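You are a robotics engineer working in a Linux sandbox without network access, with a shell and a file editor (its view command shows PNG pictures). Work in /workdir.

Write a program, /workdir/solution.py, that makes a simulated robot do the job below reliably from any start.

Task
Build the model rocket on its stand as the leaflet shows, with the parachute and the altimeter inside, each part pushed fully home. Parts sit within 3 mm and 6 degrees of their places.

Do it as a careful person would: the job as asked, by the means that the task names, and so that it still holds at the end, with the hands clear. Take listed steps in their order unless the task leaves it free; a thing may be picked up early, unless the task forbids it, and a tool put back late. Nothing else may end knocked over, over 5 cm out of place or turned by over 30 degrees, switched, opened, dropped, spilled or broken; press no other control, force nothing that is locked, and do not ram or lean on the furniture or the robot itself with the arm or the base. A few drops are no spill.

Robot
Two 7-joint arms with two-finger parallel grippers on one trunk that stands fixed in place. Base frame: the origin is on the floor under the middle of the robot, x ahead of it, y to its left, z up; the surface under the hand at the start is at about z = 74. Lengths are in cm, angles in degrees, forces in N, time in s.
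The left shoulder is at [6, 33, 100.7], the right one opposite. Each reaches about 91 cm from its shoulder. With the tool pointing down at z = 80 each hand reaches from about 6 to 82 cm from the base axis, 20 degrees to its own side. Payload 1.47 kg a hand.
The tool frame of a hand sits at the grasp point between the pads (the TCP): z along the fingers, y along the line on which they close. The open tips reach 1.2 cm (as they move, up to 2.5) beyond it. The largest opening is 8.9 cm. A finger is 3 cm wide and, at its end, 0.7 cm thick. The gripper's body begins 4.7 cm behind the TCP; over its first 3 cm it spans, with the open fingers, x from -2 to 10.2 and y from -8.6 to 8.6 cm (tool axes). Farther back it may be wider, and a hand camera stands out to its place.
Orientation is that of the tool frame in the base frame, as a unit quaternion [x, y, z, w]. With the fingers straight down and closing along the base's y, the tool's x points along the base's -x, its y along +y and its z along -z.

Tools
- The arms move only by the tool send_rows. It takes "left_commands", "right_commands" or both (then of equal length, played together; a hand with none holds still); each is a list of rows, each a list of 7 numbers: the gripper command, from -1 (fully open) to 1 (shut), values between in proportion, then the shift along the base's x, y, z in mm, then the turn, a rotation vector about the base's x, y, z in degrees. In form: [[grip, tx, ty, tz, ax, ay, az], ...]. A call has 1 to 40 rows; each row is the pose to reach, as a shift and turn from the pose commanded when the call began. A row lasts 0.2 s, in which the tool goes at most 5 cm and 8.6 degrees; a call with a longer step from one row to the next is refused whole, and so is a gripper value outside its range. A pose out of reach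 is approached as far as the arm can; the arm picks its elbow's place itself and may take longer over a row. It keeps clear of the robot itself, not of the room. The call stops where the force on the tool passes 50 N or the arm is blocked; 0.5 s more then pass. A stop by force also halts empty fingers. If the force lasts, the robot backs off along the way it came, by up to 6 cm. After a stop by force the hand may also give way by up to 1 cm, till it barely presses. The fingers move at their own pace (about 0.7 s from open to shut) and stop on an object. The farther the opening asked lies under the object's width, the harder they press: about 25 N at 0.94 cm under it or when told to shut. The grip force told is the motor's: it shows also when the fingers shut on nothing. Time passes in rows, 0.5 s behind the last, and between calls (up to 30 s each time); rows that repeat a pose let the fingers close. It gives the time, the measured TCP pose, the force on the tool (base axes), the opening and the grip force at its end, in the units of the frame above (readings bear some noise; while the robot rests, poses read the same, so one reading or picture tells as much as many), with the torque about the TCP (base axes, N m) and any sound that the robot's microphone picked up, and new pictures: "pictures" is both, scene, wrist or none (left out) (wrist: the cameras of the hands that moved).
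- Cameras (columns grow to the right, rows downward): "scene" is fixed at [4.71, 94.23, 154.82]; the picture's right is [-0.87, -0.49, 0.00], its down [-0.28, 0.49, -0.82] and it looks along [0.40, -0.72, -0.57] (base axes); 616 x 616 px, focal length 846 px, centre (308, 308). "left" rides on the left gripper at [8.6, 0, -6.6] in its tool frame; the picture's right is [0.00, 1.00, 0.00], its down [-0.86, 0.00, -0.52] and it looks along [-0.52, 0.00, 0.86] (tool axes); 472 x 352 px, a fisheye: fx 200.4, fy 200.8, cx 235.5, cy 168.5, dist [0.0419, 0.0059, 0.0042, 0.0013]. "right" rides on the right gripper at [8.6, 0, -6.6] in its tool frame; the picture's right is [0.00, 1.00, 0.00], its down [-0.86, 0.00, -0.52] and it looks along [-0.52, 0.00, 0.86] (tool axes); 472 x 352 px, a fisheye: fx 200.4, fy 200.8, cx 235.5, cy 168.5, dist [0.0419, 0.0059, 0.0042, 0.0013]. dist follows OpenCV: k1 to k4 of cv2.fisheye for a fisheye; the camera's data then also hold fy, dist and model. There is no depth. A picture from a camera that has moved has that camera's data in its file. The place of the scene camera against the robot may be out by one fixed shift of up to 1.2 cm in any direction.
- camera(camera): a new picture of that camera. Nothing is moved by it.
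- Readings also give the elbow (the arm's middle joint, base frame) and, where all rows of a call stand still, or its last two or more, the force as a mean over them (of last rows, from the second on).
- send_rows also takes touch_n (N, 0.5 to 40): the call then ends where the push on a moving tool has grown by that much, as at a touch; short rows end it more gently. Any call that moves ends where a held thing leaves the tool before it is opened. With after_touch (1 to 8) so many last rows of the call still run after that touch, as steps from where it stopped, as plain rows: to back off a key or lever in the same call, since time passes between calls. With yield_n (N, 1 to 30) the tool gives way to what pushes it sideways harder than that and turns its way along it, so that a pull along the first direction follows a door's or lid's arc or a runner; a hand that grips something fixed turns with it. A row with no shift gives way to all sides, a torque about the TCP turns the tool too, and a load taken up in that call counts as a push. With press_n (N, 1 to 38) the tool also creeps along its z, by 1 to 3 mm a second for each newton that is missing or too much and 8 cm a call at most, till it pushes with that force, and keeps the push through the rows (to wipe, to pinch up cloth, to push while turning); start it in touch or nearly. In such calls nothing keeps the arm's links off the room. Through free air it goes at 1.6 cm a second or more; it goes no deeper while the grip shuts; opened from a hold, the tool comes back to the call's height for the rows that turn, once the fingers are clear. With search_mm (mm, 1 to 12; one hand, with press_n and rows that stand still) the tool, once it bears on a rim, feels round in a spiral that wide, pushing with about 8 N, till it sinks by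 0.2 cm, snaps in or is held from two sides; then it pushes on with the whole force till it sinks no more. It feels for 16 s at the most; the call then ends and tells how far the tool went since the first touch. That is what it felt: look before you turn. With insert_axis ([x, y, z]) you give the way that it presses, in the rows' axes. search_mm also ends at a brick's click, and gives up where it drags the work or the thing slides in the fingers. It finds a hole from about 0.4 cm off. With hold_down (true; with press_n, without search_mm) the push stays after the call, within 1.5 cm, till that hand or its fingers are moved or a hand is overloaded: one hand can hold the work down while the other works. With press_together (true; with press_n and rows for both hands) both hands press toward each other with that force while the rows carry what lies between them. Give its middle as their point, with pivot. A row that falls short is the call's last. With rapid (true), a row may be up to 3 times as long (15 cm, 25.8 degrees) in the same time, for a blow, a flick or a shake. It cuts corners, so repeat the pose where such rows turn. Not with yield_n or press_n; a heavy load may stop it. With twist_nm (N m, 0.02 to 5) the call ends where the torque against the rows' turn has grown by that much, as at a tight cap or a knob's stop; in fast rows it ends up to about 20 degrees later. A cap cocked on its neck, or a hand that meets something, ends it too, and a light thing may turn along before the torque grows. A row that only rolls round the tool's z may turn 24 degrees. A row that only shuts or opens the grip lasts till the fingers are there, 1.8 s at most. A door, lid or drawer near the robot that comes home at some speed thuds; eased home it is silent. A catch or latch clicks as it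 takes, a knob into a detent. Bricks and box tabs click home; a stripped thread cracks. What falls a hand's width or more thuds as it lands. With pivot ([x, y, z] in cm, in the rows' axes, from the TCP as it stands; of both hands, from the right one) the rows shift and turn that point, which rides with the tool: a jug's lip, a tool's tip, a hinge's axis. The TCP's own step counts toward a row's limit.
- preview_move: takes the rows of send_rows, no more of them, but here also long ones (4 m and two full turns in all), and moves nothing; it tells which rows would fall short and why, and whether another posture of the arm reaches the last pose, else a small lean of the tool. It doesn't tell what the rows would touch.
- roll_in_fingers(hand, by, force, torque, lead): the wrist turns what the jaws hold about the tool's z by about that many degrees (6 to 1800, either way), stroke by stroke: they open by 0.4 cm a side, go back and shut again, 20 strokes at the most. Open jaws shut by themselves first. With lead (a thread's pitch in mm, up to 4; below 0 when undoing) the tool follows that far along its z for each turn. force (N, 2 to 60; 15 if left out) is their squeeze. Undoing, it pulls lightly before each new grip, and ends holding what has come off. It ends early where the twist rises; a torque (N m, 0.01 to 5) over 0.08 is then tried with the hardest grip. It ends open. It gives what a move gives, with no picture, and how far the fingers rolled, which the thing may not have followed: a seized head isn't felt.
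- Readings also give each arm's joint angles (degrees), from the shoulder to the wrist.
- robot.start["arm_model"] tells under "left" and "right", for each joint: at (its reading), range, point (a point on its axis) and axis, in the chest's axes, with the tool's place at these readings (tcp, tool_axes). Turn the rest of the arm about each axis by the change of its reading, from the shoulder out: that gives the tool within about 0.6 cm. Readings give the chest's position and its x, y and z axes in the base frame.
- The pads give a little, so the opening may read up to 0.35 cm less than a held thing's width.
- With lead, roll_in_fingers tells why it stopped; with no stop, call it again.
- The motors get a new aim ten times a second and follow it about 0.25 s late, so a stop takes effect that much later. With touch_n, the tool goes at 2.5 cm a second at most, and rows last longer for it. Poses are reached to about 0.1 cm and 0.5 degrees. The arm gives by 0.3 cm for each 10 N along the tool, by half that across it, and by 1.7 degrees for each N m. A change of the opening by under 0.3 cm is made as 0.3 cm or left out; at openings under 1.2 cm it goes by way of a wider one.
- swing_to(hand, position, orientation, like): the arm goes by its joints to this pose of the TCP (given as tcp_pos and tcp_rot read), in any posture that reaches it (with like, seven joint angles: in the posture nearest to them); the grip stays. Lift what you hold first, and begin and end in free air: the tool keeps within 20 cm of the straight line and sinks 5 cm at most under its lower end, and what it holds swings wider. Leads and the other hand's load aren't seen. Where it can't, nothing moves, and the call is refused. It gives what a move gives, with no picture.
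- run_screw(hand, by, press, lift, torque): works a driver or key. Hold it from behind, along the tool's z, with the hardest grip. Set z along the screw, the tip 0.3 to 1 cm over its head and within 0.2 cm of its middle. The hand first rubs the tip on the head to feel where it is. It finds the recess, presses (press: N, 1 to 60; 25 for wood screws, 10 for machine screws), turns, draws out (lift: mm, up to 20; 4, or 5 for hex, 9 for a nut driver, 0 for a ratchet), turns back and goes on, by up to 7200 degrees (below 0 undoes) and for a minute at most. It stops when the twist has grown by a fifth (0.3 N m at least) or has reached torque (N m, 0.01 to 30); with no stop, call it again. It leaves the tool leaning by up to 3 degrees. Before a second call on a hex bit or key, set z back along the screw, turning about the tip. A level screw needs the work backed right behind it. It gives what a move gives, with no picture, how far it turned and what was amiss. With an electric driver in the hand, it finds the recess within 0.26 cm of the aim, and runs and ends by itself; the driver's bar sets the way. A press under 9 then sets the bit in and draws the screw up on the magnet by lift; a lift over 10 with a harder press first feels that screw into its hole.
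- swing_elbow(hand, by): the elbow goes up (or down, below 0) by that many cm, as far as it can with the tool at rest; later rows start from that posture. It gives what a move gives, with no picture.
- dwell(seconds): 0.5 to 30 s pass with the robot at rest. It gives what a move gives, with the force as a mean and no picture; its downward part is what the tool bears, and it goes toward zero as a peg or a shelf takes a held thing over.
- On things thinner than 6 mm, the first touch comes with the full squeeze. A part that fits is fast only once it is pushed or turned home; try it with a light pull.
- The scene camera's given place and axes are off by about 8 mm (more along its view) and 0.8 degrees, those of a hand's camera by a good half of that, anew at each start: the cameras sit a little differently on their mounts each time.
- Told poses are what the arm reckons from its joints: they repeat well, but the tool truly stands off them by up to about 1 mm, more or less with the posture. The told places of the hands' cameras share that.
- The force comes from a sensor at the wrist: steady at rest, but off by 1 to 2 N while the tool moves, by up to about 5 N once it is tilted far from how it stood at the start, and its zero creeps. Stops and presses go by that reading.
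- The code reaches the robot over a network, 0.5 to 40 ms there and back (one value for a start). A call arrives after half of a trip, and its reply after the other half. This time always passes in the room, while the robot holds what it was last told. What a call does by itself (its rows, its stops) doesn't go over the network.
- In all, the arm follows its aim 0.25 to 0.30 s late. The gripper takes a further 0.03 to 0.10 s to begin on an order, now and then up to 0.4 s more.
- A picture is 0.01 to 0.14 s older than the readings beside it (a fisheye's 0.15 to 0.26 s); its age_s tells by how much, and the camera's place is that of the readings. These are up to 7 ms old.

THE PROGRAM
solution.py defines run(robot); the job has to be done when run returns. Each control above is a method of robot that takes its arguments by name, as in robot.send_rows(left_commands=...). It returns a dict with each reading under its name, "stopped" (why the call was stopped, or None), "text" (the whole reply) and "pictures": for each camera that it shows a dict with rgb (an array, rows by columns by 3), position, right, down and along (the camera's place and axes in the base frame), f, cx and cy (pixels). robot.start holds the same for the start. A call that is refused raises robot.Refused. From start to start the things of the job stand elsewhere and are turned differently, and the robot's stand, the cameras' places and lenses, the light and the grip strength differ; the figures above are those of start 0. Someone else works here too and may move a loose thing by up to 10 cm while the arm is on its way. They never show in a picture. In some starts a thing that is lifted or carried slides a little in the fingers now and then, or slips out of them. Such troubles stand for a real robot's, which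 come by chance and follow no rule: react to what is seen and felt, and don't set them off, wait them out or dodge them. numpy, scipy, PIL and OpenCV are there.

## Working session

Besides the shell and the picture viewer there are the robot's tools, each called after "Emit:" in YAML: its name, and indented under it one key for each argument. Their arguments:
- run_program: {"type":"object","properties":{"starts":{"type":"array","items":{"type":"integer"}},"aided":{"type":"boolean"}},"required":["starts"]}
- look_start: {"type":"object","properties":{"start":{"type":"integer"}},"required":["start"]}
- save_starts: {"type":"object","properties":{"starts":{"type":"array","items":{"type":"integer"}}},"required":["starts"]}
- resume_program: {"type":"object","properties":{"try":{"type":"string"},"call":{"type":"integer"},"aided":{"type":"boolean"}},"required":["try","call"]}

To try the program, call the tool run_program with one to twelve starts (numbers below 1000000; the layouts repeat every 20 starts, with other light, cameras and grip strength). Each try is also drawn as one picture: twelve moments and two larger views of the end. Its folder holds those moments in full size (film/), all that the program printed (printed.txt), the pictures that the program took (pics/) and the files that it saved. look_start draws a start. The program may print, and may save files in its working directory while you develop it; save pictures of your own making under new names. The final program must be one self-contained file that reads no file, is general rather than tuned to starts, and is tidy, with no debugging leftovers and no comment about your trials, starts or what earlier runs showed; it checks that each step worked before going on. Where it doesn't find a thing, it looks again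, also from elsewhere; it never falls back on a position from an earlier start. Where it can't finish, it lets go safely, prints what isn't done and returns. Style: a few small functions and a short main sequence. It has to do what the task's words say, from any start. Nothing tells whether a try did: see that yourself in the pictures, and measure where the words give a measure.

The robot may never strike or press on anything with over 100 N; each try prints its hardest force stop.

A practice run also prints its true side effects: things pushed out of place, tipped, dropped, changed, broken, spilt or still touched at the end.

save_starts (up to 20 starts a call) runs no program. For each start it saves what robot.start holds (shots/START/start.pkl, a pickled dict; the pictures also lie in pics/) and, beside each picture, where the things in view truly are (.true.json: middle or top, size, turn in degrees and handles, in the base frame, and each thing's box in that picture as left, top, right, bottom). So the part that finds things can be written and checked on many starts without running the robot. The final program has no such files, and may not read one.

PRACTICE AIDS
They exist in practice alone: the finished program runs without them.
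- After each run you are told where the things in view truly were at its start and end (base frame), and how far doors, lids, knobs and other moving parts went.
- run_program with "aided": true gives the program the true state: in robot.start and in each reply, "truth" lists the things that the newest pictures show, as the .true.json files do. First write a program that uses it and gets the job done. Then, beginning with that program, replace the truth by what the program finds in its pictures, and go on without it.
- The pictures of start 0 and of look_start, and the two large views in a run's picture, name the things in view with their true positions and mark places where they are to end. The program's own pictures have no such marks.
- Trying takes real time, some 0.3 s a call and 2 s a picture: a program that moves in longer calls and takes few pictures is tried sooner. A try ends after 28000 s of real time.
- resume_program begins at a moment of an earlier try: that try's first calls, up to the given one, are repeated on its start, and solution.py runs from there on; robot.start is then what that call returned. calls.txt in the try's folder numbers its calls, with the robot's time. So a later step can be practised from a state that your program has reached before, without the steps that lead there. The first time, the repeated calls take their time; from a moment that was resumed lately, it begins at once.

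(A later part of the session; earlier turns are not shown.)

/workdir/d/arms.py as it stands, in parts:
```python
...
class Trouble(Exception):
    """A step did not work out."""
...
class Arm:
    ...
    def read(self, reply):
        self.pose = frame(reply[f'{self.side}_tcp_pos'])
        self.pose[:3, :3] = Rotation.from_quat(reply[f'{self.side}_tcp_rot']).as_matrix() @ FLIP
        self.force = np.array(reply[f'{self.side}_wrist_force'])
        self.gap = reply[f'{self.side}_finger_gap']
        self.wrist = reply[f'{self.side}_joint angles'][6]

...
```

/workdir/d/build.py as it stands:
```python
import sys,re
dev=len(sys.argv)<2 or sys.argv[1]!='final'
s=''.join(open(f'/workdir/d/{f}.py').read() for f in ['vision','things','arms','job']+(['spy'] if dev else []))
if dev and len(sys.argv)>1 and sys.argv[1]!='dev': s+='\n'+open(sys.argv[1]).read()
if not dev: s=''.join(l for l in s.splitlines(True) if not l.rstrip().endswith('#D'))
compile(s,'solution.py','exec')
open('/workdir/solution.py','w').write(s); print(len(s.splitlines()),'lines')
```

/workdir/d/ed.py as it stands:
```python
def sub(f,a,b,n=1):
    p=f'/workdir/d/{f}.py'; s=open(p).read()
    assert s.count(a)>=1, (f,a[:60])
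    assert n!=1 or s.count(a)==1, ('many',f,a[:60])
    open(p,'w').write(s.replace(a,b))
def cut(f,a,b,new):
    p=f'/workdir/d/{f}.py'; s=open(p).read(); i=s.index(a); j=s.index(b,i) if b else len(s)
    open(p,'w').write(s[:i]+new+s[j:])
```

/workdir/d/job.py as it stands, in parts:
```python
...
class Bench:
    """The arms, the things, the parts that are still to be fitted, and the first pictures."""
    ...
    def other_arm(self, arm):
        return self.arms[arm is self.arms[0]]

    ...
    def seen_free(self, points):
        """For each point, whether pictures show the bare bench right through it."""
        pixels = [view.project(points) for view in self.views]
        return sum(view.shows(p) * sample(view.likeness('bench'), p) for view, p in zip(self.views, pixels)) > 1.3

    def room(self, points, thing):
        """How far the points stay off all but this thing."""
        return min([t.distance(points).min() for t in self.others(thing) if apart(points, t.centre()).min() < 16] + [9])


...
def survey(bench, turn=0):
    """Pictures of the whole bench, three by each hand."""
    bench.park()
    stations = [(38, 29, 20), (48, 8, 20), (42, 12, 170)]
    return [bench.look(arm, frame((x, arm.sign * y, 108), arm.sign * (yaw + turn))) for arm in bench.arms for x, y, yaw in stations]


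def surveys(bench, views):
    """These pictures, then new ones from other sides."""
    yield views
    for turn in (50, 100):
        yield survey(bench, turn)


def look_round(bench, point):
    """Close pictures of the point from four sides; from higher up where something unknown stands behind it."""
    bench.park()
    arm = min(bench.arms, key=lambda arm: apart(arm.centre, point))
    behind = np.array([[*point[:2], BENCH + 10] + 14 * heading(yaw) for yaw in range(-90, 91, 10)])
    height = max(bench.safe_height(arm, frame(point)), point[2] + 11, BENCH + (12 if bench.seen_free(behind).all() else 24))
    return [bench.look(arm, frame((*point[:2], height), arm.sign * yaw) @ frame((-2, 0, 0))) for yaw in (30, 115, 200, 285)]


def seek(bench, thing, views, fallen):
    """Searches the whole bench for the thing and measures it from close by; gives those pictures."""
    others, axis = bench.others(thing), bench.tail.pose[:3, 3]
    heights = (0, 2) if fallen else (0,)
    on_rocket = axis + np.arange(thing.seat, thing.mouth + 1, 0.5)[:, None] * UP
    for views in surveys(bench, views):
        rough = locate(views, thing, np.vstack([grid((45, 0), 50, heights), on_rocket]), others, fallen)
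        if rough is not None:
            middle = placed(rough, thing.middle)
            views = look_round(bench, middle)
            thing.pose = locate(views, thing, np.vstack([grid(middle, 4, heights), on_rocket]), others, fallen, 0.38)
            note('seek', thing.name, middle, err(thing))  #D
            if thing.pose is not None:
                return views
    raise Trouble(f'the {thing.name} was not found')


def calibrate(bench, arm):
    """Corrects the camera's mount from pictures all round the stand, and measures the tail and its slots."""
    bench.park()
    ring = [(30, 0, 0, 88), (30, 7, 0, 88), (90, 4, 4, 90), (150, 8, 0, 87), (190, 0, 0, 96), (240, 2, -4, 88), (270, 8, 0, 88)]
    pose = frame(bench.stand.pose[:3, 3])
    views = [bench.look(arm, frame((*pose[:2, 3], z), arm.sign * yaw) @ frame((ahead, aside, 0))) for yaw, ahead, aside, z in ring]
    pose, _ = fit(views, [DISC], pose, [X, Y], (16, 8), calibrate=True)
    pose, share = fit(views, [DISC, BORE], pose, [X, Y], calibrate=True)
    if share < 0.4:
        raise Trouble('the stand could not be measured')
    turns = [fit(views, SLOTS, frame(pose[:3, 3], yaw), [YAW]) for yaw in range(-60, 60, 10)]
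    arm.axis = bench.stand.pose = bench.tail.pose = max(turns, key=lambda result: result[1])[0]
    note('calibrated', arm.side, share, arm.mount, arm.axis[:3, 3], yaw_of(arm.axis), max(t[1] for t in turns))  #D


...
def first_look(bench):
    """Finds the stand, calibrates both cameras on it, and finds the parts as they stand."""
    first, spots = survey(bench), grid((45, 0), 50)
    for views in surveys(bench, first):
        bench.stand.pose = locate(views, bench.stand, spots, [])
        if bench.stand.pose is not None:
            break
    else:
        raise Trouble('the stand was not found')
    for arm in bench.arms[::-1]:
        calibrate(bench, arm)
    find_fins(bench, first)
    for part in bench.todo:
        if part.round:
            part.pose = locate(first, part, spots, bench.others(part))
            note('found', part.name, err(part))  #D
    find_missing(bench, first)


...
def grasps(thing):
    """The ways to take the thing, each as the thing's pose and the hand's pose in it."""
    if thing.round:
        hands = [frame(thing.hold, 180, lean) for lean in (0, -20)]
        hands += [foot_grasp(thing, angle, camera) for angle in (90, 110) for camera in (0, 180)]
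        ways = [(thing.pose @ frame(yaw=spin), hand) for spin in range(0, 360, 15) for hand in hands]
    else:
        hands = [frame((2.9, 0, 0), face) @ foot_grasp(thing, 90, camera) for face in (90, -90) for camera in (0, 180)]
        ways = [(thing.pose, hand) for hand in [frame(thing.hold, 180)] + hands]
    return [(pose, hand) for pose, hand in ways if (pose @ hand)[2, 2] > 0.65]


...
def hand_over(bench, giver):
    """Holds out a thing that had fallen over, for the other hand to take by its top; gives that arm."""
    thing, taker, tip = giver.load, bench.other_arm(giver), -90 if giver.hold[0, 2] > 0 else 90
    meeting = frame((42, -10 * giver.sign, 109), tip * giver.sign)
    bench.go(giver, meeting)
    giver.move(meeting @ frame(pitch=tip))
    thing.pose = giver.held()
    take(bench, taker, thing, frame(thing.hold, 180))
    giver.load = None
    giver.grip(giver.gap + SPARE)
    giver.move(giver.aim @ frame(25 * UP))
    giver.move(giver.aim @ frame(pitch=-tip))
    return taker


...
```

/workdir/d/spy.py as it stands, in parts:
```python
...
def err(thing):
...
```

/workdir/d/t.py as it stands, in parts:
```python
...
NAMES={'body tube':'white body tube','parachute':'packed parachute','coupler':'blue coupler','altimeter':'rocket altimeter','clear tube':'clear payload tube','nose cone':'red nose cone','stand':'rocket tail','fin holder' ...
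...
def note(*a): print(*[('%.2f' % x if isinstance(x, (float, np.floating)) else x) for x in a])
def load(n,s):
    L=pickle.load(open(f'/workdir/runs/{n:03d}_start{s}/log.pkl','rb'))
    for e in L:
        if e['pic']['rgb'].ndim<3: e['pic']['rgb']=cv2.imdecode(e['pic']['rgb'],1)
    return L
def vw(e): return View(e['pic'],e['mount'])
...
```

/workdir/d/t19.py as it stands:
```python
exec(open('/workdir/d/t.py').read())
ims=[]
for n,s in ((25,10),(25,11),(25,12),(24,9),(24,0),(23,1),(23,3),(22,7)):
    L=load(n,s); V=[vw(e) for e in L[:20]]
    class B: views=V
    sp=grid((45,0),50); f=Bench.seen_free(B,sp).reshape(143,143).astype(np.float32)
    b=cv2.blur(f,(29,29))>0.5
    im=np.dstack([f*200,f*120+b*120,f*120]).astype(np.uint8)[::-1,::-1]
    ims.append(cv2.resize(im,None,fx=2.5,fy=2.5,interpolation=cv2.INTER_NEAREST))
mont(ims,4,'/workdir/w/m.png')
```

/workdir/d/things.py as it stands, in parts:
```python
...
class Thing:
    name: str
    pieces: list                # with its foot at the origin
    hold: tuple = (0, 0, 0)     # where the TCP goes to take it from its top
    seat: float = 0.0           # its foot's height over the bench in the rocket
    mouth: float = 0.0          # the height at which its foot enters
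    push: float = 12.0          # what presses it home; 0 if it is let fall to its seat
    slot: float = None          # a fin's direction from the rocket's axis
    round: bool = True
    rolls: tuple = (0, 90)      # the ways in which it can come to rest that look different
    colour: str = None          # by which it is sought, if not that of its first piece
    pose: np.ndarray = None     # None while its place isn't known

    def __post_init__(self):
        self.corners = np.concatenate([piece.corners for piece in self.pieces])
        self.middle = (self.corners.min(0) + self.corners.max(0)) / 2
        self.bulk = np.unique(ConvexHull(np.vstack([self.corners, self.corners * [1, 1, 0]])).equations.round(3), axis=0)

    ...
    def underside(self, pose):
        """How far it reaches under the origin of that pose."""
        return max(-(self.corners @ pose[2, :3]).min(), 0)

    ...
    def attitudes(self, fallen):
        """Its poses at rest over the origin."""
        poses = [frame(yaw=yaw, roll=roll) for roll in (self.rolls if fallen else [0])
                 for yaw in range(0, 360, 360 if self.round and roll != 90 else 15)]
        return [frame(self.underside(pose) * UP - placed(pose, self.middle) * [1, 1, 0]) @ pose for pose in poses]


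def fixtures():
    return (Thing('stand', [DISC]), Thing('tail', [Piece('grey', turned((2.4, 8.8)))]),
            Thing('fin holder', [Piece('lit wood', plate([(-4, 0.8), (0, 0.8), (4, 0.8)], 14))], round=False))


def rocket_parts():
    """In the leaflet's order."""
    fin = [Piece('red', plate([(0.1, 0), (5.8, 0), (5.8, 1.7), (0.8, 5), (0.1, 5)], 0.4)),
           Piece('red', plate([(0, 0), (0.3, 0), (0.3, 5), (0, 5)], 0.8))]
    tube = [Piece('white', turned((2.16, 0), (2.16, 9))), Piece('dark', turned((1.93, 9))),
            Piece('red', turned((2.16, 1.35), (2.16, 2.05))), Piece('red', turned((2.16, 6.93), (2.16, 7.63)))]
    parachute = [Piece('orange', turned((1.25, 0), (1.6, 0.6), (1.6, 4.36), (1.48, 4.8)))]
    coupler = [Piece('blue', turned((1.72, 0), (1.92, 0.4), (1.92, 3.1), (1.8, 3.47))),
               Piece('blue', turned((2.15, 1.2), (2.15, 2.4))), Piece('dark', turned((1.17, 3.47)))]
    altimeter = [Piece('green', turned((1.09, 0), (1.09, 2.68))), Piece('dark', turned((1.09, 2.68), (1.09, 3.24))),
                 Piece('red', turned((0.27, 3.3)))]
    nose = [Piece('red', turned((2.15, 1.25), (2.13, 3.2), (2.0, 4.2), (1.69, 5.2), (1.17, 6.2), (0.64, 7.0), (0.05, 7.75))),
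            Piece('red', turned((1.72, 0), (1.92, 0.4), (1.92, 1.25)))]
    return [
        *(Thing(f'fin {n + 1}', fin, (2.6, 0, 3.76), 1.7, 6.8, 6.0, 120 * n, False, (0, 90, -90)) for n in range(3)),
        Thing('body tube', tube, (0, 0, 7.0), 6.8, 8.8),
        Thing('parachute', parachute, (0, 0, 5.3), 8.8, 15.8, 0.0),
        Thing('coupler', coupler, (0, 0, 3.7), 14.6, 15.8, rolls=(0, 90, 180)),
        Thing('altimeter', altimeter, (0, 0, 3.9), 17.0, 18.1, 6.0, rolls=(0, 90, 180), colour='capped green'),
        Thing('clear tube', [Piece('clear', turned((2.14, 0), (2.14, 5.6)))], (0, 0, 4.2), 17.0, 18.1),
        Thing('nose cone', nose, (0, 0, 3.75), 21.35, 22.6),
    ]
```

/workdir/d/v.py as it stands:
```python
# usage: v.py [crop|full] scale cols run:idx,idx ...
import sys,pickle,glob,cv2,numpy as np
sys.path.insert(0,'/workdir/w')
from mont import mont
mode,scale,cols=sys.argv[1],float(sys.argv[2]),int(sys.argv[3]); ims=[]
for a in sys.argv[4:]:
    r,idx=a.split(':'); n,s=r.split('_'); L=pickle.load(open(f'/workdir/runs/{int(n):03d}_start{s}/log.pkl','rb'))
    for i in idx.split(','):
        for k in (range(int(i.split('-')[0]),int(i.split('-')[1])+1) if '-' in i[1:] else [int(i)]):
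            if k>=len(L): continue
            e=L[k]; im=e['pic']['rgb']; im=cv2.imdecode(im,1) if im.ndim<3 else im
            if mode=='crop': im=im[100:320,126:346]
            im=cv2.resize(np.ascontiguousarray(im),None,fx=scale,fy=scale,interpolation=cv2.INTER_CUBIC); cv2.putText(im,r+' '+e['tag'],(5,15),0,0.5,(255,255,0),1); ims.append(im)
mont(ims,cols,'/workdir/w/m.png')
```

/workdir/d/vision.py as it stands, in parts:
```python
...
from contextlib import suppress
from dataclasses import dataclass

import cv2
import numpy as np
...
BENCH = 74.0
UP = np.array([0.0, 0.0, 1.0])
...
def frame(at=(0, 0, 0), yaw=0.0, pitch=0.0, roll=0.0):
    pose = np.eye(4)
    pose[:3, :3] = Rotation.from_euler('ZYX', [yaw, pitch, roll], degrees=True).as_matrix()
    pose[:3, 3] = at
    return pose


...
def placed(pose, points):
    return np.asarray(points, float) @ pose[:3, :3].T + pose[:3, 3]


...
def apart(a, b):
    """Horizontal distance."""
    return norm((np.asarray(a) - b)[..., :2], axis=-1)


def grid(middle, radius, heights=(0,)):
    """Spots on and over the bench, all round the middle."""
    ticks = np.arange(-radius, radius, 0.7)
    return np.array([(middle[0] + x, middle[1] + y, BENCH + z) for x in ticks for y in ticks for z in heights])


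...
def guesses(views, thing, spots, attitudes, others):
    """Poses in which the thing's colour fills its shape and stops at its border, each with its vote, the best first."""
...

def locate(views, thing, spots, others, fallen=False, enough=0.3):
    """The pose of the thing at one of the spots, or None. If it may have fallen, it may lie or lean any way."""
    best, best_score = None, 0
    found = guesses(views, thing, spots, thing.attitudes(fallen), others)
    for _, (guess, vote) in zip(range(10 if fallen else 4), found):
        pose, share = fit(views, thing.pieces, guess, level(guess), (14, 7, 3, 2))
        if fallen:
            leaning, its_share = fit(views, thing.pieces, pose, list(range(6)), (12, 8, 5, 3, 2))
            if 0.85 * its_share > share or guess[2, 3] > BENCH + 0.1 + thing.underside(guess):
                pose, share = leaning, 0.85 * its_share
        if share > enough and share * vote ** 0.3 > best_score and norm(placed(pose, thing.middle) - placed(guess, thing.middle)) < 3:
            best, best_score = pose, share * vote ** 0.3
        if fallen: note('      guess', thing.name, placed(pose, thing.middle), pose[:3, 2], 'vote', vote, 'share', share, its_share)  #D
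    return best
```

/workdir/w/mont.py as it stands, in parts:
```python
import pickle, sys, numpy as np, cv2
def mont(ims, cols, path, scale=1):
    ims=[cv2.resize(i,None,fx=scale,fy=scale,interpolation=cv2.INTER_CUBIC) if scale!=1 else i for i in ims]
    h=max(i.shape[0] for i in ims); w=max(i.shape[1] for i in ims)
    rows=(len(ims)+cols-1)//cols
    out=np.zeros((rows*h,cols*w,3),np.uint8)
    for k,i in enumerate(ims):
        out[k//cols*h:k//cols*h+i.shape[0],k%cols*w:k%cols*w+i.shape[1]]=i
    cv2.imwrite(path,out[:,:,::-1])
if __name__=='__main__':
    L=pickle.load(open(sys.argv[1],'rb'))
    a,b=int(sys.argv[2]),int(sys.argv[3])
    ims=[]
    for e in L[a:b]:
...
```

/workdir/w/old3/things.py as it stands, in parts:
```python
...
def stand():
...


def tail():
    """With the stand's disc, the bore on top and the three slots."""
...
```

```bash
cd /workdir; python3 - <<'E'
import sys; sys.path.insert(0,'d')
from ed import *
cut('vision',"def locate(views","    for _, (guess, vote)",'''def locate(views, thing, spots, others, fallen=False, rough=None):
    """The pose of the thing at one of the spots, or None. If it may have fallen, it may lie or lean any way."""
    best, best_score = None, 0
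    found = list(islice(guesses(views, thing, spots, thing.attitudes(fallen), others), 10 if fallen else 4))
''')
sub('vision',"    for _, (guess, vote) in zip(range(10 if fallen else 4), found):","    for guess, vote in found + ([] if rough is None else [(rough, 0.4)]):")
sub('vision',"""        if share > enough and share * vote ** 0.3 > best_score and norm(placed(pose, thing.middle) - placed(guess, thing.middle)) < 3:
""","""        strayed = norm(placed(pose, thing.middle) - placed(guess, thing.middle)) > 3
        if share > (0.3 if rough is None else 0.38) and share * vote ** 0.3 > best_score and not strayed:
""")
sub('vision',"from dataclasses import dataclass\n","from dataclasses import dataclass\nfrom itertools import islice\n")
sub('things',"rolls: tuple = (0, 90) ","rolls: tuple = (0, 40, 90)")
sub('things',"rolls=(0, 90, 180)","rolls=(0, 40, 90, 180)",2)
sub('things',"360 if self.round and roll != 90 else 15","360 if self.round and roll % 180 == 0 else 15")
cut('job',"def seek(bench","def calibrate(",'''def seek(bench, thing, views, fallen):
    """Searches the whole bench for the thing and measures it from close by; gives those pictures."""
    others, heights = bench.others(thing), (0, 2) if fallen else (0,)
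    spots = bench.spots(heights)
    on_rocket = grid(bench.tail.pose[:3, 3], 4, np.arange(1, thing.mouth + 1)).reshape(-1, 3)
    for views in surveys(bench, views):
        rough = locate(views, thing, np.vstack([spots, on_rocket]), others, fallen)
        if rough is not None:
            middle = placed(rough, thing.middle)
            views = look_round(bench, middle)
            thing.pose = locate(views, thing, np.vstack([grid(middle, 4, heights), on_rocket]), others, fallen, rough)
            note('seek', thing.name, middle, err(thing))  #D
            if thing.pose is not None:
                return views
            spots = spots[apart(spots, middle) > 4]
    raise Trouble(f'the {thing.name} was not found')


''')
sub('job',"""    def room(self, points, thing):""",'''    def spots(self, heights=(0,)):
        """Where a thing may be: places within reach that have bare bench round them."""
        spots = grid((45, 0), 50)
        bare = self.seen_free(spots).reshape(round(len(spots) ** 0.5), -1).astype(float)
        return np.vstack([spots[cv2.blur(bare, (29, 29)).ravel() > 0.35] + height * UP for height in heights])

    def room(self, points, thing):''')
sub('job',"""    first, spots = survey(bench), grid((45, 0), 50)
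    for views in surveys(bench, first):
        bench.stand.pose = locate(views, bench.stand, spots, [])""","""    first = survey(bench)
    for views in surveys(bench, first):
        bench.stand.pose = locate(views, bench.stand, bench.spots(), [])""")
sub('job',"locate(first, part, spots, bench.others(part))","locate(first, part, bench.spots(), bench.others(part))")
sub('job',"for angle in (90, 110) for","for angle in (90, 110, 135) for")
sub('job',"""    thing, taker, tip = giver.load, bench.other_arm(giver), -90 if giver.hold[0, 2] > 0 else 90
    meeting = frame((42, -10 * giver.sign, 109), tip * giver.sign)
""","""    thing, taker = giver.load, bench.other_arm(giver)
    tip = np.clip(np.degrees(np.arctan2(-giver.hold[0, 2], giver.hold[2, 2])), -115, 115)
    meeting = frame((42, -10 * giver.sign, 100 + abs(tip) / 10), 90 * np.sign(tip) * giver.sign)
""")
E
cat > d/t21.py <<'E'
exec(open('/workdir/d/t.py').read())
def setup(L,i):
    b=Bench.__new__(Bench); b.stand,b.tail,b.holder=fixtures(); b.parts=rocket_parts(); b.views=[vw(e) for e in L[:20]]
    for t in [b.stand,b.tail,b.holder,*b.parts]: t.pose=L[i]['poses'].get(t.name)
    return b
for n,s,i,name in ((25,10,59,'body tube'),(25,11,45,'body tube')):
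    L=load(n,s); print([e['tag'] for e in L[i-1:i+7]]); b=setup(L,i); t=[p for p in b.parts if p.name==name][0]
    V=[vw(e) for e in L[i:i+6]]
    on=grid(b.tail.pose[:3,3],4,np.arange(1,t.mouth+1)); t0=time.time()
    p=locate(V,t,np.vstack([b.spots((0,2)),on]),b.others(t),True)
    print(time.time()-t0,None if p is None else (placed(p,t.middle),p[:3,2]),[(x['centre'],x['tilt']) for e in L[i:i+1] for x in e['truth'] if x['name']==NAMES[name]])
E
python3 d/t21.py | cut -c1-170
```

```text
['58 seated', '59 survey', '60 survey', '61 survey', '62 survey', '63 survey', '64 survey', '65 look_round']
      guess body tube [ 73.33 -35.15  76.16] [-0.18  0.98  0.  ] vote 0.64 share 0.30 0.32
      guess body tube [ 45.05 -10.88  85.77] [-0.56  0.03  0.82] vote 0.58 share 0.42 0.49
      guess body tube [66.69 -2.18 76.16] [ 0.18 -0.98  0.  ] vote 0.57 share 0.19 0.19
      guess body tube [ 67.07 -18.55  80.79] [-0.49  0.15  0.86] vote 0.57 share 0.14 0.16
      guess body tube [ 70.18 -32.09  80.23] [-0.51  0.41  0.75] vote 0.57 share 0.17 0.20
      guess body tube [ 73.76 -37.2   76.16] [ 0.21 -0.98  0.  ] vote 0.57 share 0.28 0.32
      guess body tube [ 73.99 -36.08  75.53] [-0.12  0.99 -0.12] vote 0.56 share 0.27 0.32
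      guess body tube [ 45.05 -10.9   85.74] [-0.57  0.03  0.82] vote 0.55 share 0.43 0.51
      guess body tube [ 71.9  -34.2   78.22] [-0.56  0.32  0.77] vote 0.54 share 0.18 0.17
      guess body tube [ 73.2  -37.51  76.74] [-0.08 -0.95  0.29] vote 0.54 share 0.23 0.27
11.599430084228516 (array([ 45.05, -10.9 ,  85.74]), array([-0.57,  0.03,  0.82])) [([45.1, -10.8, 86.0], 34)]
['44 seated', '45 survey', '46 survey', '47 survey', '48 survey', '49 survey', '50 survey', '51 look_round']
      guess body tube [ 73.91 -19.88  76.16] [-0.02  1.    0.  ] vote 0.67 share 0.30 0.31
      guess body tube [73.23 10.59 76.16] [-0.02  1.    0.  ] vote 0.64 share 0.28 0.29
      guess body tube [ 73.91 -19.9   76.16] [-0.02  1.    0.  ] vote 0.64 share 0.30 0.31
      guess body tube [74.7  13.61 78.11] [-0.63 -0.1  -0.77] vote 0.63 share 0.22 0.26
      guess body tube [ 74.11 -21.58  75.98] [-0.27 -0.91  0.32] vote 0.62 share 0.27 0.32
      guess body tube [ 69.53 -19.03  80.88] [-0.58  0.37  0.72] vote 0.62 share 0.11 0.13
      guess body tube [49.02 -4.93 86.49] [0.27 0.22 0.94] vote 0.61 share 0.51 0.60
      guess body tube [49.02 -4.93 86.49] [0.27 0.22 0.94] vote 0.61 share 0.51 0.61
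      guess body tube [ 74.53 -21.28  75.5 ] [ 0.18  0.96 -0.23] vote 0.61 share 0.27 0.31
      guess body tube [ 73.94 -20.98  76.16] [ 0.03 -1.    0.  ] vote 0.59 share 0.33 0.37
11.801109075546265 (array([49.02, -4.93, 86.49]), array([0.27, 0.22, 0.94])) [([49.0, -5.0, 86.4], 21)]
```

```bash
cd /workdir; python3 - <<'E'
import sys; sys.path.insert(0,'d')
from ed import *
cut('job',"    def spots(self","    def room(",'''    def spots(self, heights=(0,)):
        """Where a thing may be: on the bench as it was seen, and in the gaps that things made in it."""
        spots = grid((45, 0), 50)
        bare = cv2.medianBlur(self.seen_free(spots).reshape(round(len(spots) ** 0.5), -1).astype(np.uint8), 3)
        bare = cv2.morphologyEx(bare, cv2.MORPH_CLOSE, np.ones((19, 19))).ravel() > 0
        return np.vstack([spots[bare] + height * UP for height in heights])

''')
s=open('/workdir/d/t19.py').read().replace("b=cv2.blur(f,(29,29))>0.5","B.seen_free=lambda p:Bench.seen_free(B,p); b=np.zeros((143,143)); q=np.round((Bench.spots(B)[:,:2]-[-5,-50])/0.7).astype(int); b[q[:,0],q[:,1]]=1")
open('/workdir/d/t19.py','w').write(s)
E
python3 d/t21.py | cut -c1-170; python3 d/t19.py
```

```text
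['58 seated', '59 survey', '60 survey', '61 survey', '62 survey', '63 survey', '64 survey', '65 look_round']
      guess body tube [ 73.33 -35.16  76.16] [-0.18  0.98  0.  ] vote 0.61 share 0.30 0.33
      guess body tube [ 74.01 -36.13  75.51] [-0.12  0.99 -0.12] vote 0.59 share 0.27 0.32
      guess body tube [ 45.05 -10.88  85.77] [-0.56  0.03  0.82] vote 0.58 share 0.42 0.49
      guess body tube [66.69 -2.18 76.16] [ 0.18 -0.98  0.  ] vote 0.57 share 0.19 0.19
      guess body tube [ 67.07 -18.55  80.79] [-0.49  0.15  0.86] vote 0.57 share 0.14 0.16
      guess body tube [ 70.18 -32.09  80.23] [-0.51  0.41  0.75] vote 0.57 share 0.17 0.20
      guess body tube [ 45.05 -10.9   85.74] [-0.57  0.03  0.82] vote 0.55 share 0.43 0.51
      guess body tube [ 71.9  -34.2   78.22] [-0.56  0.32  0.77] vote 0.54 share 0.18 0.17
      guess body tube [ 73.2  -37.51  76.74] [-0.08 -0.95  0.29] vote 0.54 share 0.23 0.27
      guess body tube [ 43.53 -11.43  87.15] [-0.65 -0.15  0.74] vote 0.54 share 0.16 0.18
12.313502550125122 (array([ 45.05, -10.9 ,  85.74]), array([-0.57,  0.03,  0.82])) [([45.1, -10.8, 86.0], 34)]
['44 seated', '45 survey', '46 survey', '47 survey', '48 survey', '49 survey', '50 survey', '51 look_round']
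      guess body tube [ 73.91 -19.88  76.16] [-0.02  1.    0.  ] vote 0.67 share 0.30 0.31
      guess body tube [ 74.11 -21.58  75.98] [-0.27 -0.91  0.32] vote 0.62 share 0.27 0.32
      guess body tube [ 69.53 -19.03  80.88] [-0.58  0.37  0.72] vote 0.62 share 0.11 0.13
      guess body tube [49.02 -4.93 86.49] [0.27 0.22 0.94] vote 0.61 share 0.51 0.60
      guess body tube [ 74.32 -21.01  75.73] [ 0.17  0.96 -0.22] vote 0.61 share 0.27 0.32
      guess body tube [49.02 -4.93 86.49] [0.27 0.22 0.94] vote 0.61 share 0.51 0.61
      guess body tube [73.23 10.59 76.16] [-0.02  1.    0.  ] vote 0.60 share 0.28 0.29
      guess body tube [ 73.94 -20.96  76.16] [ 0.03 -1.    0.  ] vote 0.59 share 0.32 0.37
      guess body tube [ 68.75 -18.42  81.57] [-0.59  0.38  0.72] vote 0.59 share 0.12 0.15
      guess body tube [74.67 13.43 78.44] [-0.5  -0.01 -0.87] vote 0.58 share 0.25 0.29
11.82038140296936 (array([49.02, -4.93, 86.49]), array([0.27, 0.22, 0.94])) [([49.0, -5.0, 86.4], 21)]
```

View /workdir/w/m.png

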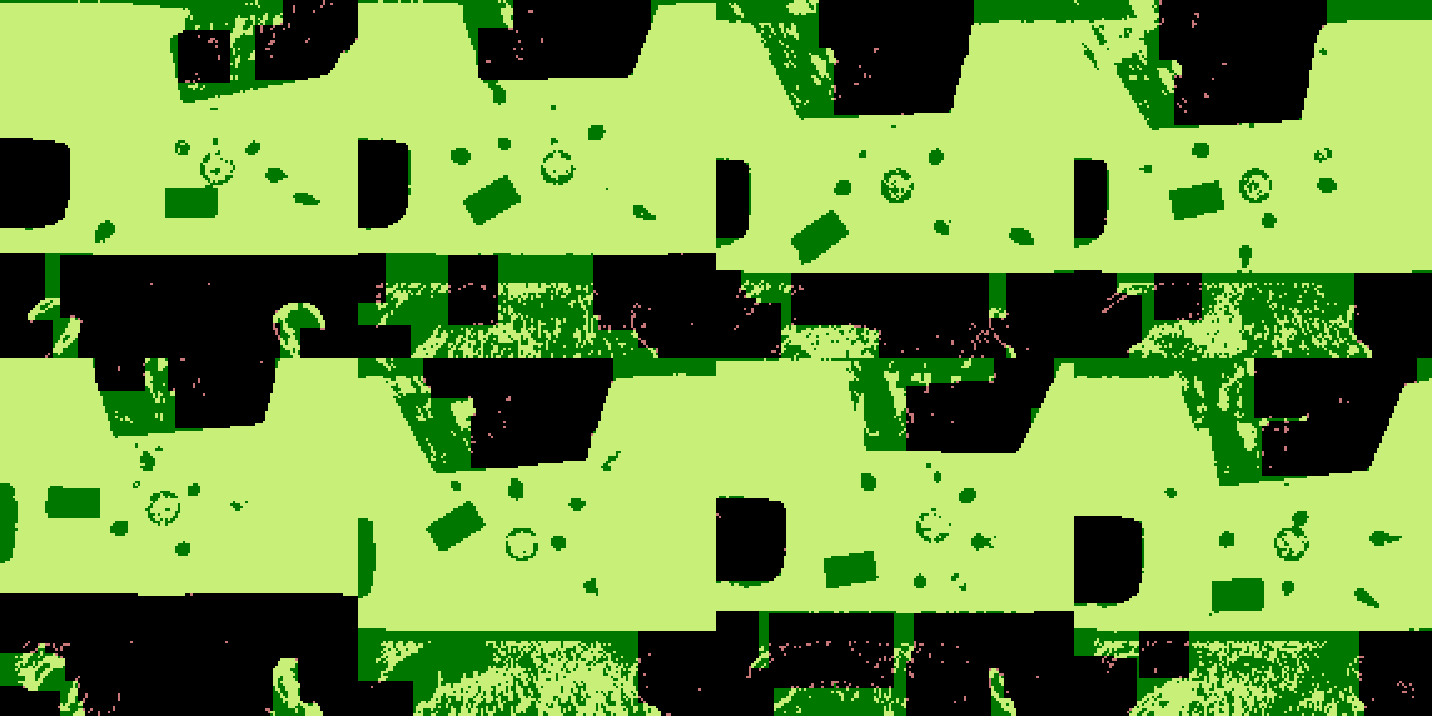

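```bash
cd /workdir; python3 - <<'E'
import sys; sys.path.insert(0,'d')
from ed import *
sub('vision',"""        strayed = norm(placed(pose, thing.middle) - placed(guess, thing.middle)) > 3
""","""        strayed = apart(spots, placed(pose, thing.middle)).min() > 0.7 or pose[2, 3] - thing.underside(pose) < BENCH - 0.8
""")
sub('job',"else 24))","else 27))")
sub('vision',"'share', share, its_share)","'share', share, its_share, strayed)")
E
python3 d/t21.py | cut -c1-170 | grep -v True; python3 d/build.py d/x3.py
```

```text
['58 seated', '59 survey', '60 survey', '61 survey', '62 survey', '63 survey', '64 survey', '65 look_round']
      guess body tube [ 45.05 -10.88  85.77] [-0.56  0.03  0.82] vote 0.58 share 0.42 0.49 False
      guess body tube [66.69 -2.18 76.16] [ 0.18 -0.98  0.  ] vote 0.57 share 0.19 0.19 False
      guess body tube [ 67.07 -18.55  80.79] [-0.49  0.15  0.86] vote 0.57 share 0.14 0.16 False
      guess body tube [ 70.18 -32.09  80.23] [-0.51  0.41  0.75] vote 0.57 share 0.17 0.20 False
      guess body tube [ 45.05 -10.9   85.74] [-0.57  0.03  0.82] vote 0.55 share 0.43 0.51 False
      guess body tube [ 71.9  -34.2   78.22] [-0.56  0.32  0.77] vote 0.54 share 0.18 0.17 False
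      guess body tube [ 73.2  -37.51  76.74] [-0.08 -0.95  0.29] vote 0.54 share 0.23 0.27 False
      guess body tube [ 43.53 -11.43  87.15] [-0.65 -0.15  0.74] vote 0.54 share 0.16 0.18 False
12.336823463439941 (array([ 45.05, -10.9 ,  85.74]), array([-0.57,  0.03,  0.82])) [([45.1, -10.8, 86.0], 34)]
['44 seated', '45 survey', '46 survey', '47 survey', '48 survey', '49 survey', '50 survey', '51 look_round']
      guess body tube [ 69.53 -19.03  80.88] [-0.58  0.37  0.72] vote 0.62 share 0.11 0.13 False
      guess body tube [49.02 -4.93 86.49] [0.27 0.22 0.94] vote 0.61 share 0.51 0.60 False
      guess body tube [49.02 -4.93 86.49] [0.27 0.22 0.94] vote 0.61 share 0.51 0.61 False
      guess body tube [ 68.75 -18.42  81.57] [-0.59  0.38  0.72] vote 0.59 share 0.12 0.15 False
11.723865032196045 (array([49.02, -4.93, 86.49]), array([0.27, 0.22, 0.94])) [([49.0, -5.0, 86.4], 21)]
1163 lines
```

Emit:
run_program:
  starts: [10,11,12]
  aided: true

```text
start 10: the program ran to its end; ended at 886 s after 482 calls; force stops 0; side effects: none; picture: runs/026_start10/film.png
truly, at the start (base frame, cm): rocket fin middle [38.5, 0.6, 77.3], turned 2.0 degrees; rocket fin middle [38.6, -3.9, 77.3], turned 2.0 degrees; rocket fin middle [38.8, -8.4, 77.3], turned 2.0 degrees; white body tube middle [53.3, -1.0, 78.5], turned -84.0 degrees; packed parachute middle [53.1, -20.6, 76.4], turned 26.0 degrees; blue coupler middle [46.1, -26.4, 75.7], turned -115.0 degrees; rocket altimeter middle [55.2, -10.3, 75.7], turned 171.0 degrees; clear payload tube middle [39.9, -33.9, 76.8], turned -121.0 degrees; red nose cone middle [30.8, 19.6, 77.8], turned 46.0 degrees; rocket tail middle [48.1, -11.0, 79.0], turned -90.0 degrees; fin holder middle [38.5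, -3.9, 74.9], turned -88.0 degrees; folded teal t-shirt middle [43.8, 39.8, 77.1], turned -89.0 degrees; rocket leaflet middle [79.0, -19.8, 87.3], turned -78.0 degrees; folded teal t-shirt middle [44.1, 40.2, 75.0], turned -91.0 degrees
truly, at the end (base frame, cm): rocket fin middle [41.7, -2.4, 75.8], turned 3.0 degrees; rocket fin middle [45.5, -6.8, 78.2], turned 120.0 degrees; rocket fin middle [52.7, -11.1, 78.2], turned -1.0 degrees; white body tube middle [53.7, -1.1, 78.5], turned -83.0 degrees; packed parachute middle [53.1, -20.6, 76.4], turned 26.0 degrees; blue coupler middle [46.1, -26.4, 75.7], turned -115.0 degrees; rocket altimeter middle [36.6, -20.6, 75.7], turned 158.0 degrees; clear payload tube middle [39.9, -33.9, 76.8], turned -121.0 degrees; red nose cone middle [30.8, 19.6, 77.8], turned 46.0 degrees; folded teal t-shirt middle [43.8, 39.8, 77.1], turned -89.0 degrees; folded teal t-shirt middle [44.1, 40.2, 75.0], turned -91.0 degrees
Trouble: the fin 3 slipped out of the fingers
Trouble: there was no room to take the fin 3
Trouble: there was no room to take the fin 3
Trouble: there was no room to take the fin 3
Trouble: there was no room to take the fin 3
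Not fitted: fin 3, body tube, parachute, coupler, altimeter, clear tube, nose cone

start 11: the program ran to its end; ended at 1599 s after 923 calls; force stops 0; side effects: none; picture: runs/026_start11/film.png
truly, at the start (base frame, cm): rocket fin middle [36.5, 16.0, 77.3], turned 31.0 degrees; rocket fin middle [38.8, 12.1, 77.3], turned 31.0 degrees; rocket fin middle [41.1, 8.2, 77.3], turned 31.0 degrees; white body tube middle [67.0, 9.9, 78.5], turned 172.0 degrees; packed parachute middle [54.2, 8.7, 76.4], turned 103.0 degrees; blue coupler middle [57.3, -16.3, 75.7], turned -55.0 degrees; rocket altimeter middle [55.3, -4.9, 75.7], turned 132.0 degrees; clear payload tube middle [35.8, -28.5, 76.8], turned -108.0 degrees; red nose cone middle [50.9, 20.3, 77.8], turned 159.0 degrees; rocket tail middle [48.1, -6.0, 79.0], turned -90.0 degrees; folded teal t-shirt middle [43.8, 44.8, 77.1], turned -89.0 degrees; folded teal t-shirt middle [44.1, 45.2, 75.0], turned -91.0 degrees; fin holder middle [38.7, 12.0, 74.9], turned -59.0 degrees
truly, at the end (base frame, cm): rocket fin middle [45.4, -10.2, 78.2], turned -120.0 degrees; rocket fin middle [45.3, -1.9, 78.2], turned 120.0 degrees; rocket fin middle [52.6, -6.1, 78.2], turned -2.0 degrees; white body tube middle [47.8, -6.1, 85.3], turned 154.0 degrees; blue coupler middle [47.8, -6.1, 90.3], turned -47.0 degrees; rocket altimeter middle [47.8, -6.0, 92.7], turned -8.0 degrees; clear payload tube middle [47.7, -6.1, 93.8], turned -95.0 degrees; red nose cone middle [47.8, -6.1, 99.2], turned -168.0 degrees; folded teal t-shirt middle [43.8, 44.8, 77.1], turned -89.0 degrees; folded teal t-shirt middle [44.1, 45.2, 75.0], turned -91.0 degrees
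Trouble: the body tube slipped out of the fingers
Trouble: the parachute slipped out of the fingers
Trouble: the coupler slipped out of the fingers
Trouble: the altimeter slipped out of the fingers
Trouble: the clear tube slipped out of the fingers
Trouble: the nose cone slipped out of the fingers
The rocket is built.

start 12: the program ran to its end; ended at 1059 s after 584 calls; force stops 0; side effects: rkt tube is still touched; picture: runs/026_start12/film.png
truly, at the start (base frame, cm): rocket fin middle [26.3, 24.2, 77.3], turned 36.0 degrees; rocket fin middle [28.9, 20.5, 77.3], turned 36.0 degrees; rocket fin middle [31.5, 16.9, 77.3], turned 36.0 degrees; white body tube middle [50.6, -11.4, 78.5], turned -65.0 degrees; packed parachute middle [31.5, -12.9, 76.4], turned 175.0 degrees; blue coupler middle [29.3, -34.4, 75.7], turned -173.0 degrees; rocket altimeter middle [51.6, 8.6, 75.7], turned 127.0 degrees; clear payload tube middle [33.7, 0.1, 76.8], turned -51.0 degrees; red nose cone middle [42.2, 13.7, 77.8], turned -2.0 degrees; rocket tail middle [43.1, -1.0, 79.0], turned -90.0 degrees; fin holder middle [28.8, 20.5, 74.9], turned -54.0 degrees; folded teal t-shirt middle [38.8, 49.8, 77.1], turned -89.0 degrees; folded teal t-shirt middle [39.1, 50.2, 75.0], turned -91.0 degrees; rocket leaflet middle [71.7, 5.6, 87.3], turned -87.0 degrees
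truly, at the end (base frame, cm): rocket fin middle [40.5, -5.2, 78.2], turned -119.0 degrees; rocket fin middle [40.7, 3.3, 78.3], turned 112.0 degrees; rocket fin middle [47.7, -0.8, 78.2], turned 2.0 degrees; white body tube middle [6.5, 9.2, 76.1], turned 167.0 degrees; packed parachute middle [31.5, -12.9, 76.4], turned 175.0 degrees; blue coupler middle [29.3, -34.4, 75.7], turned -173.0 degrees; rocket altimeter middle [51.6, 8.6, 75.7], turned 127.0 degrees; clear payload tube middle [40.3, -15.8, 76.8], turned -58.0 degrees; red nose cone middle [42.2, 13.7, 77.8], turned -2.0 degrees; folded teal t-shirt middle [38.8, 49.8, 77.1], turned -89.0 degrees; folded teal t-shirt middle [39.1, 50.2, 75.0], turned -91.0 degrees
Trouble: the body tube slipped out of the fingers
Trouble: the body tube was not found
Trouble: the body tube was not found
Trouble: the body tube was not found
Trouble: the body tube was not found
Not fitted: body tube, parachute, coupler, altimeter, clear tube, nose cone
```

```bash
cd /workdir; python3 -W ignore d/s.py 26 | grep -v "short\|out of reach\|>> \[\]" | cut -c1-170 | head -70; grep -n "fin 2\|home\|entered" runs/026_start12/out.txt | cut -c1-170 | head -20;  python3 d/v.py crop 2 4 26_10:-4,-3,-2,-1
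```

```text
== 026_start10
 215  37  fin 3 3 left | >> ['heard: thud', 'stopped in row 5 (left hand): the held thing left the tool; the commanded pose is now the measured one']
 215  37  fin 3 3 left | TROUBLE the fin 3 slipped out of the fingers
 275  53  fin 3 3 left | seek fin 3 err [-0.17 -0.11 0.15] true [41.3, -2.4, 75.8] tilt 64/70
 277  53  fin 3 3 left | DRAG fin 3 [41.13 -2.51 75.95] [0.87 0.5 0. ] 1.15
 282  53  fin 3 3 left | TROUBLE there was no room to take the fin 3
 341  69  fin 3 3 left | seek fin 3 err [-0.11 -0.14 0.09] true [41.3, -2.3, 75.8] tilt 64/71
 343  69  fin 3 3 left | DRAG fin 3 [41.19 -2.44 75.89] [0.87 0.5 0. ] 1.09
 348  69  fin 3 3 left | TROUBLE there was no room to take the fin 3
 407  85  fin 3 3 left | seek fin 3 err [-0.15 -0.15 0.1 ] true [41.5, -2.3, 75.8] tilt 65/71
 409  85  fin 3 3 left | DRAG fin 3 [41.35 -2.45 75.9 ] [0.87 0.5 0. ] 1.10
 414  85  fin 3 3 left | TROUBLE there was no room to take the fin 3
 473 101  fin 3 3 left | seek fin 3 err [-0.19 -0.07 0.02] true [41.6, -2.4, 75.8] tilt 66/71
 475 101  fin 3 3 left | DRAG fin 3 [41.41 -2.47 75.82] [0.87 0.5 0. ] 1.02
 480 101  fin 3 3 left | TROUBLE there was no room to take the fin 3
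 482 101  fin 3 3 left | END ['fin 3', 'body tube', 'parachute', 'coupler', 'altimeter', 'clear tube', 'nose cone']
== 026_start11
 267  42  body te left | DROP body tube [48.22, -5.64, 92.72]
 268  42  body te left | TROUBLE the body tube slipped out of the fingers
 276  44  body te left | seated body tube 0.13 [ 0.31 0.02 -0.77] err [-0.55 -1.77 -1. ] true [48.4, -4.3, 86.3] tilt 0/23 [1.0]
 314  54  body te left | seek body tube err [0.05 0.08 0.02] true [48.4, -4.3, 86.3] tilt 23/23
 332  57  body te left | in hand body tube 0.41 [-0.32 0.05 0. ] gap 4.19 TRUE [-0.29 -0. -0. ] tilt 1
 365  61  parache left | DROP parachute [48.81, -6.38, 98.67]
 366  61  parache left | TROUBLE the parachute slipped out of the fingers
 414  73  parache left | seek parachute err [-0.08 0.02 -0.1 ] true [66.5, 10.3, 75.7] tilt 90/90
 417  73  parache left | grasp parachute left yaw 128.75 up 0.94 rel -0.34 cost 1.23 room 5.80
 481  82  couple right | DROP coupler [57.33, -16.1, 83.47]
 482  82  couple right | TROUBLE the coupler slipped out of the fingers
 495  84  couple right | seated coupler 0.20 [-0.13 -0.05 0.73] err [-9.26 10.5 14.53] true [57.1, -16.4, 75.8] tilt 0/0 [0.0]
 533  94  couple right | seek coupler err [ 0.02 0.14 -0.06] true [57.1, -16.4, 75.8] tilt 0/0
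 580 101  altime right | DROP altimeter [45.31, -20.74, 95.61]
 581 101  altime right | TROUBLE the altimeter slipped out of the fingers
 589 103  altime right | seated altimeter 0.30 [-0.14 -0.04 -1.23] err [ 0.84 23.1 17.55] true [47.0, -29.0, 75.1] tilt 0/90 [0.0]
 627 113  altime right | seek altimeter err [ 0.05 0.01 -0.01] true [47.0, -29.0, 75.1] tilt 90/90
 641 117  altime right | seek clear tube err [0.05 0.1 0.04] true [31.2, -33.8, 76.8] tilt 0/0
 644 117  altime right | grasp altimeter right yaw -115.16 up 1.00 rel 0.00 cost 0.22 room 6.39
 708 126  clear  right | DROP clear tube [43.52, -12.41, 102.03]
 709 126  clear  right | TROUBLE the clear tube slipped out of the fingers
 755 138  clear  right | seek clear tube err [ 0.08 0.03 -0.23] true [42.5, -14.5, 76.8] tilt 2/0
 765 140  clear e left | confirm clear tube 0.37 [-0.08 0.05 -0. ] err [ 0.32 0.06 -0.24] true [42.5, -14.5, 76.8] tilt 2/0
 775 141  clear e left | in hand clear tube 0.37 [ 0.34 -0.09 0. ] gap 4.19 TRUE [ 0.29 -0.02 0.03] tilt 1
 808 145  nose ce left | DROP nose cone [50.92, 20.09, 94.58]
 809 145  nose ce left | TROUBLE the nose cone slipped out of the fingers
 856 157  nose ce left | seek nose cone err [ 0.11 -0.03 0.15] true [60.0, 18.1, 76.0] tilt 90/92
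 859 157  nose ce left | grasp nose cone left yaw -163.72 up 1.00 rel 0.00 cost 0.36 room 9
 917 164  nose ce left | END []
== 026_start12
 266  42  body t right | DROP body tube [42.07, -1.02, 93.29]
 267  42  body t right | TROUBLE the body tube slipped out of the fingers
 347  62  body t right | TROUBLE the body tube was not found
 583 122  body t right | END ['body tube', 'parachute', 'coupler', 'altimeter', 'clear tube', 'nose cone']
31: 133  28   221 entered fin 1 left 0 [-0.01 -0.03]
43: 143  28   233 home 0.09 [-1.8  0.7  8.1]
45: 156  30   251 grasp fin 2 left yaw -144.52 up 1.00 rel 1.00 cost 5.28 room 0.64
46: 160  31   257    confirm fin 2 0.90 [0.22 0.04 0.  ] err [0.23 0.18 0.  ] true [28.8, 20.6, 77.3] tilt 0/0
47: 163  32   262    confirm fin 2 0.78 [-0.06  0.02  0.  ] err [0.19 0.14 0.  ] true [28.8, 20.6, 77.3] tilt 0/0
49: 169  33   272    in hand fin 2 0.41 [-0.   -0.09  0.  ] gap 0.40 TRUE [-0.17 -0.1   0.08] tilt 0
58: 183  33   296 entered fin 2 left 0 [-0.02  0.01]
70: 193  33   308 home 0.11 [-1.2  0.7  6.3]
71: 203  35   321 seated fin 2 0.73 [-0.05 -0.11  0.  ] err [0.08 0.13 0.  ] true [40.3, 3.2, 78.2] tilt 0/1 [0.0]
86: 233  38   372 entered fin 3 left 0 [-0.02  0.07]
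98: 243  38   384 home 0.10 [-1.6  1.2  7.1]
```

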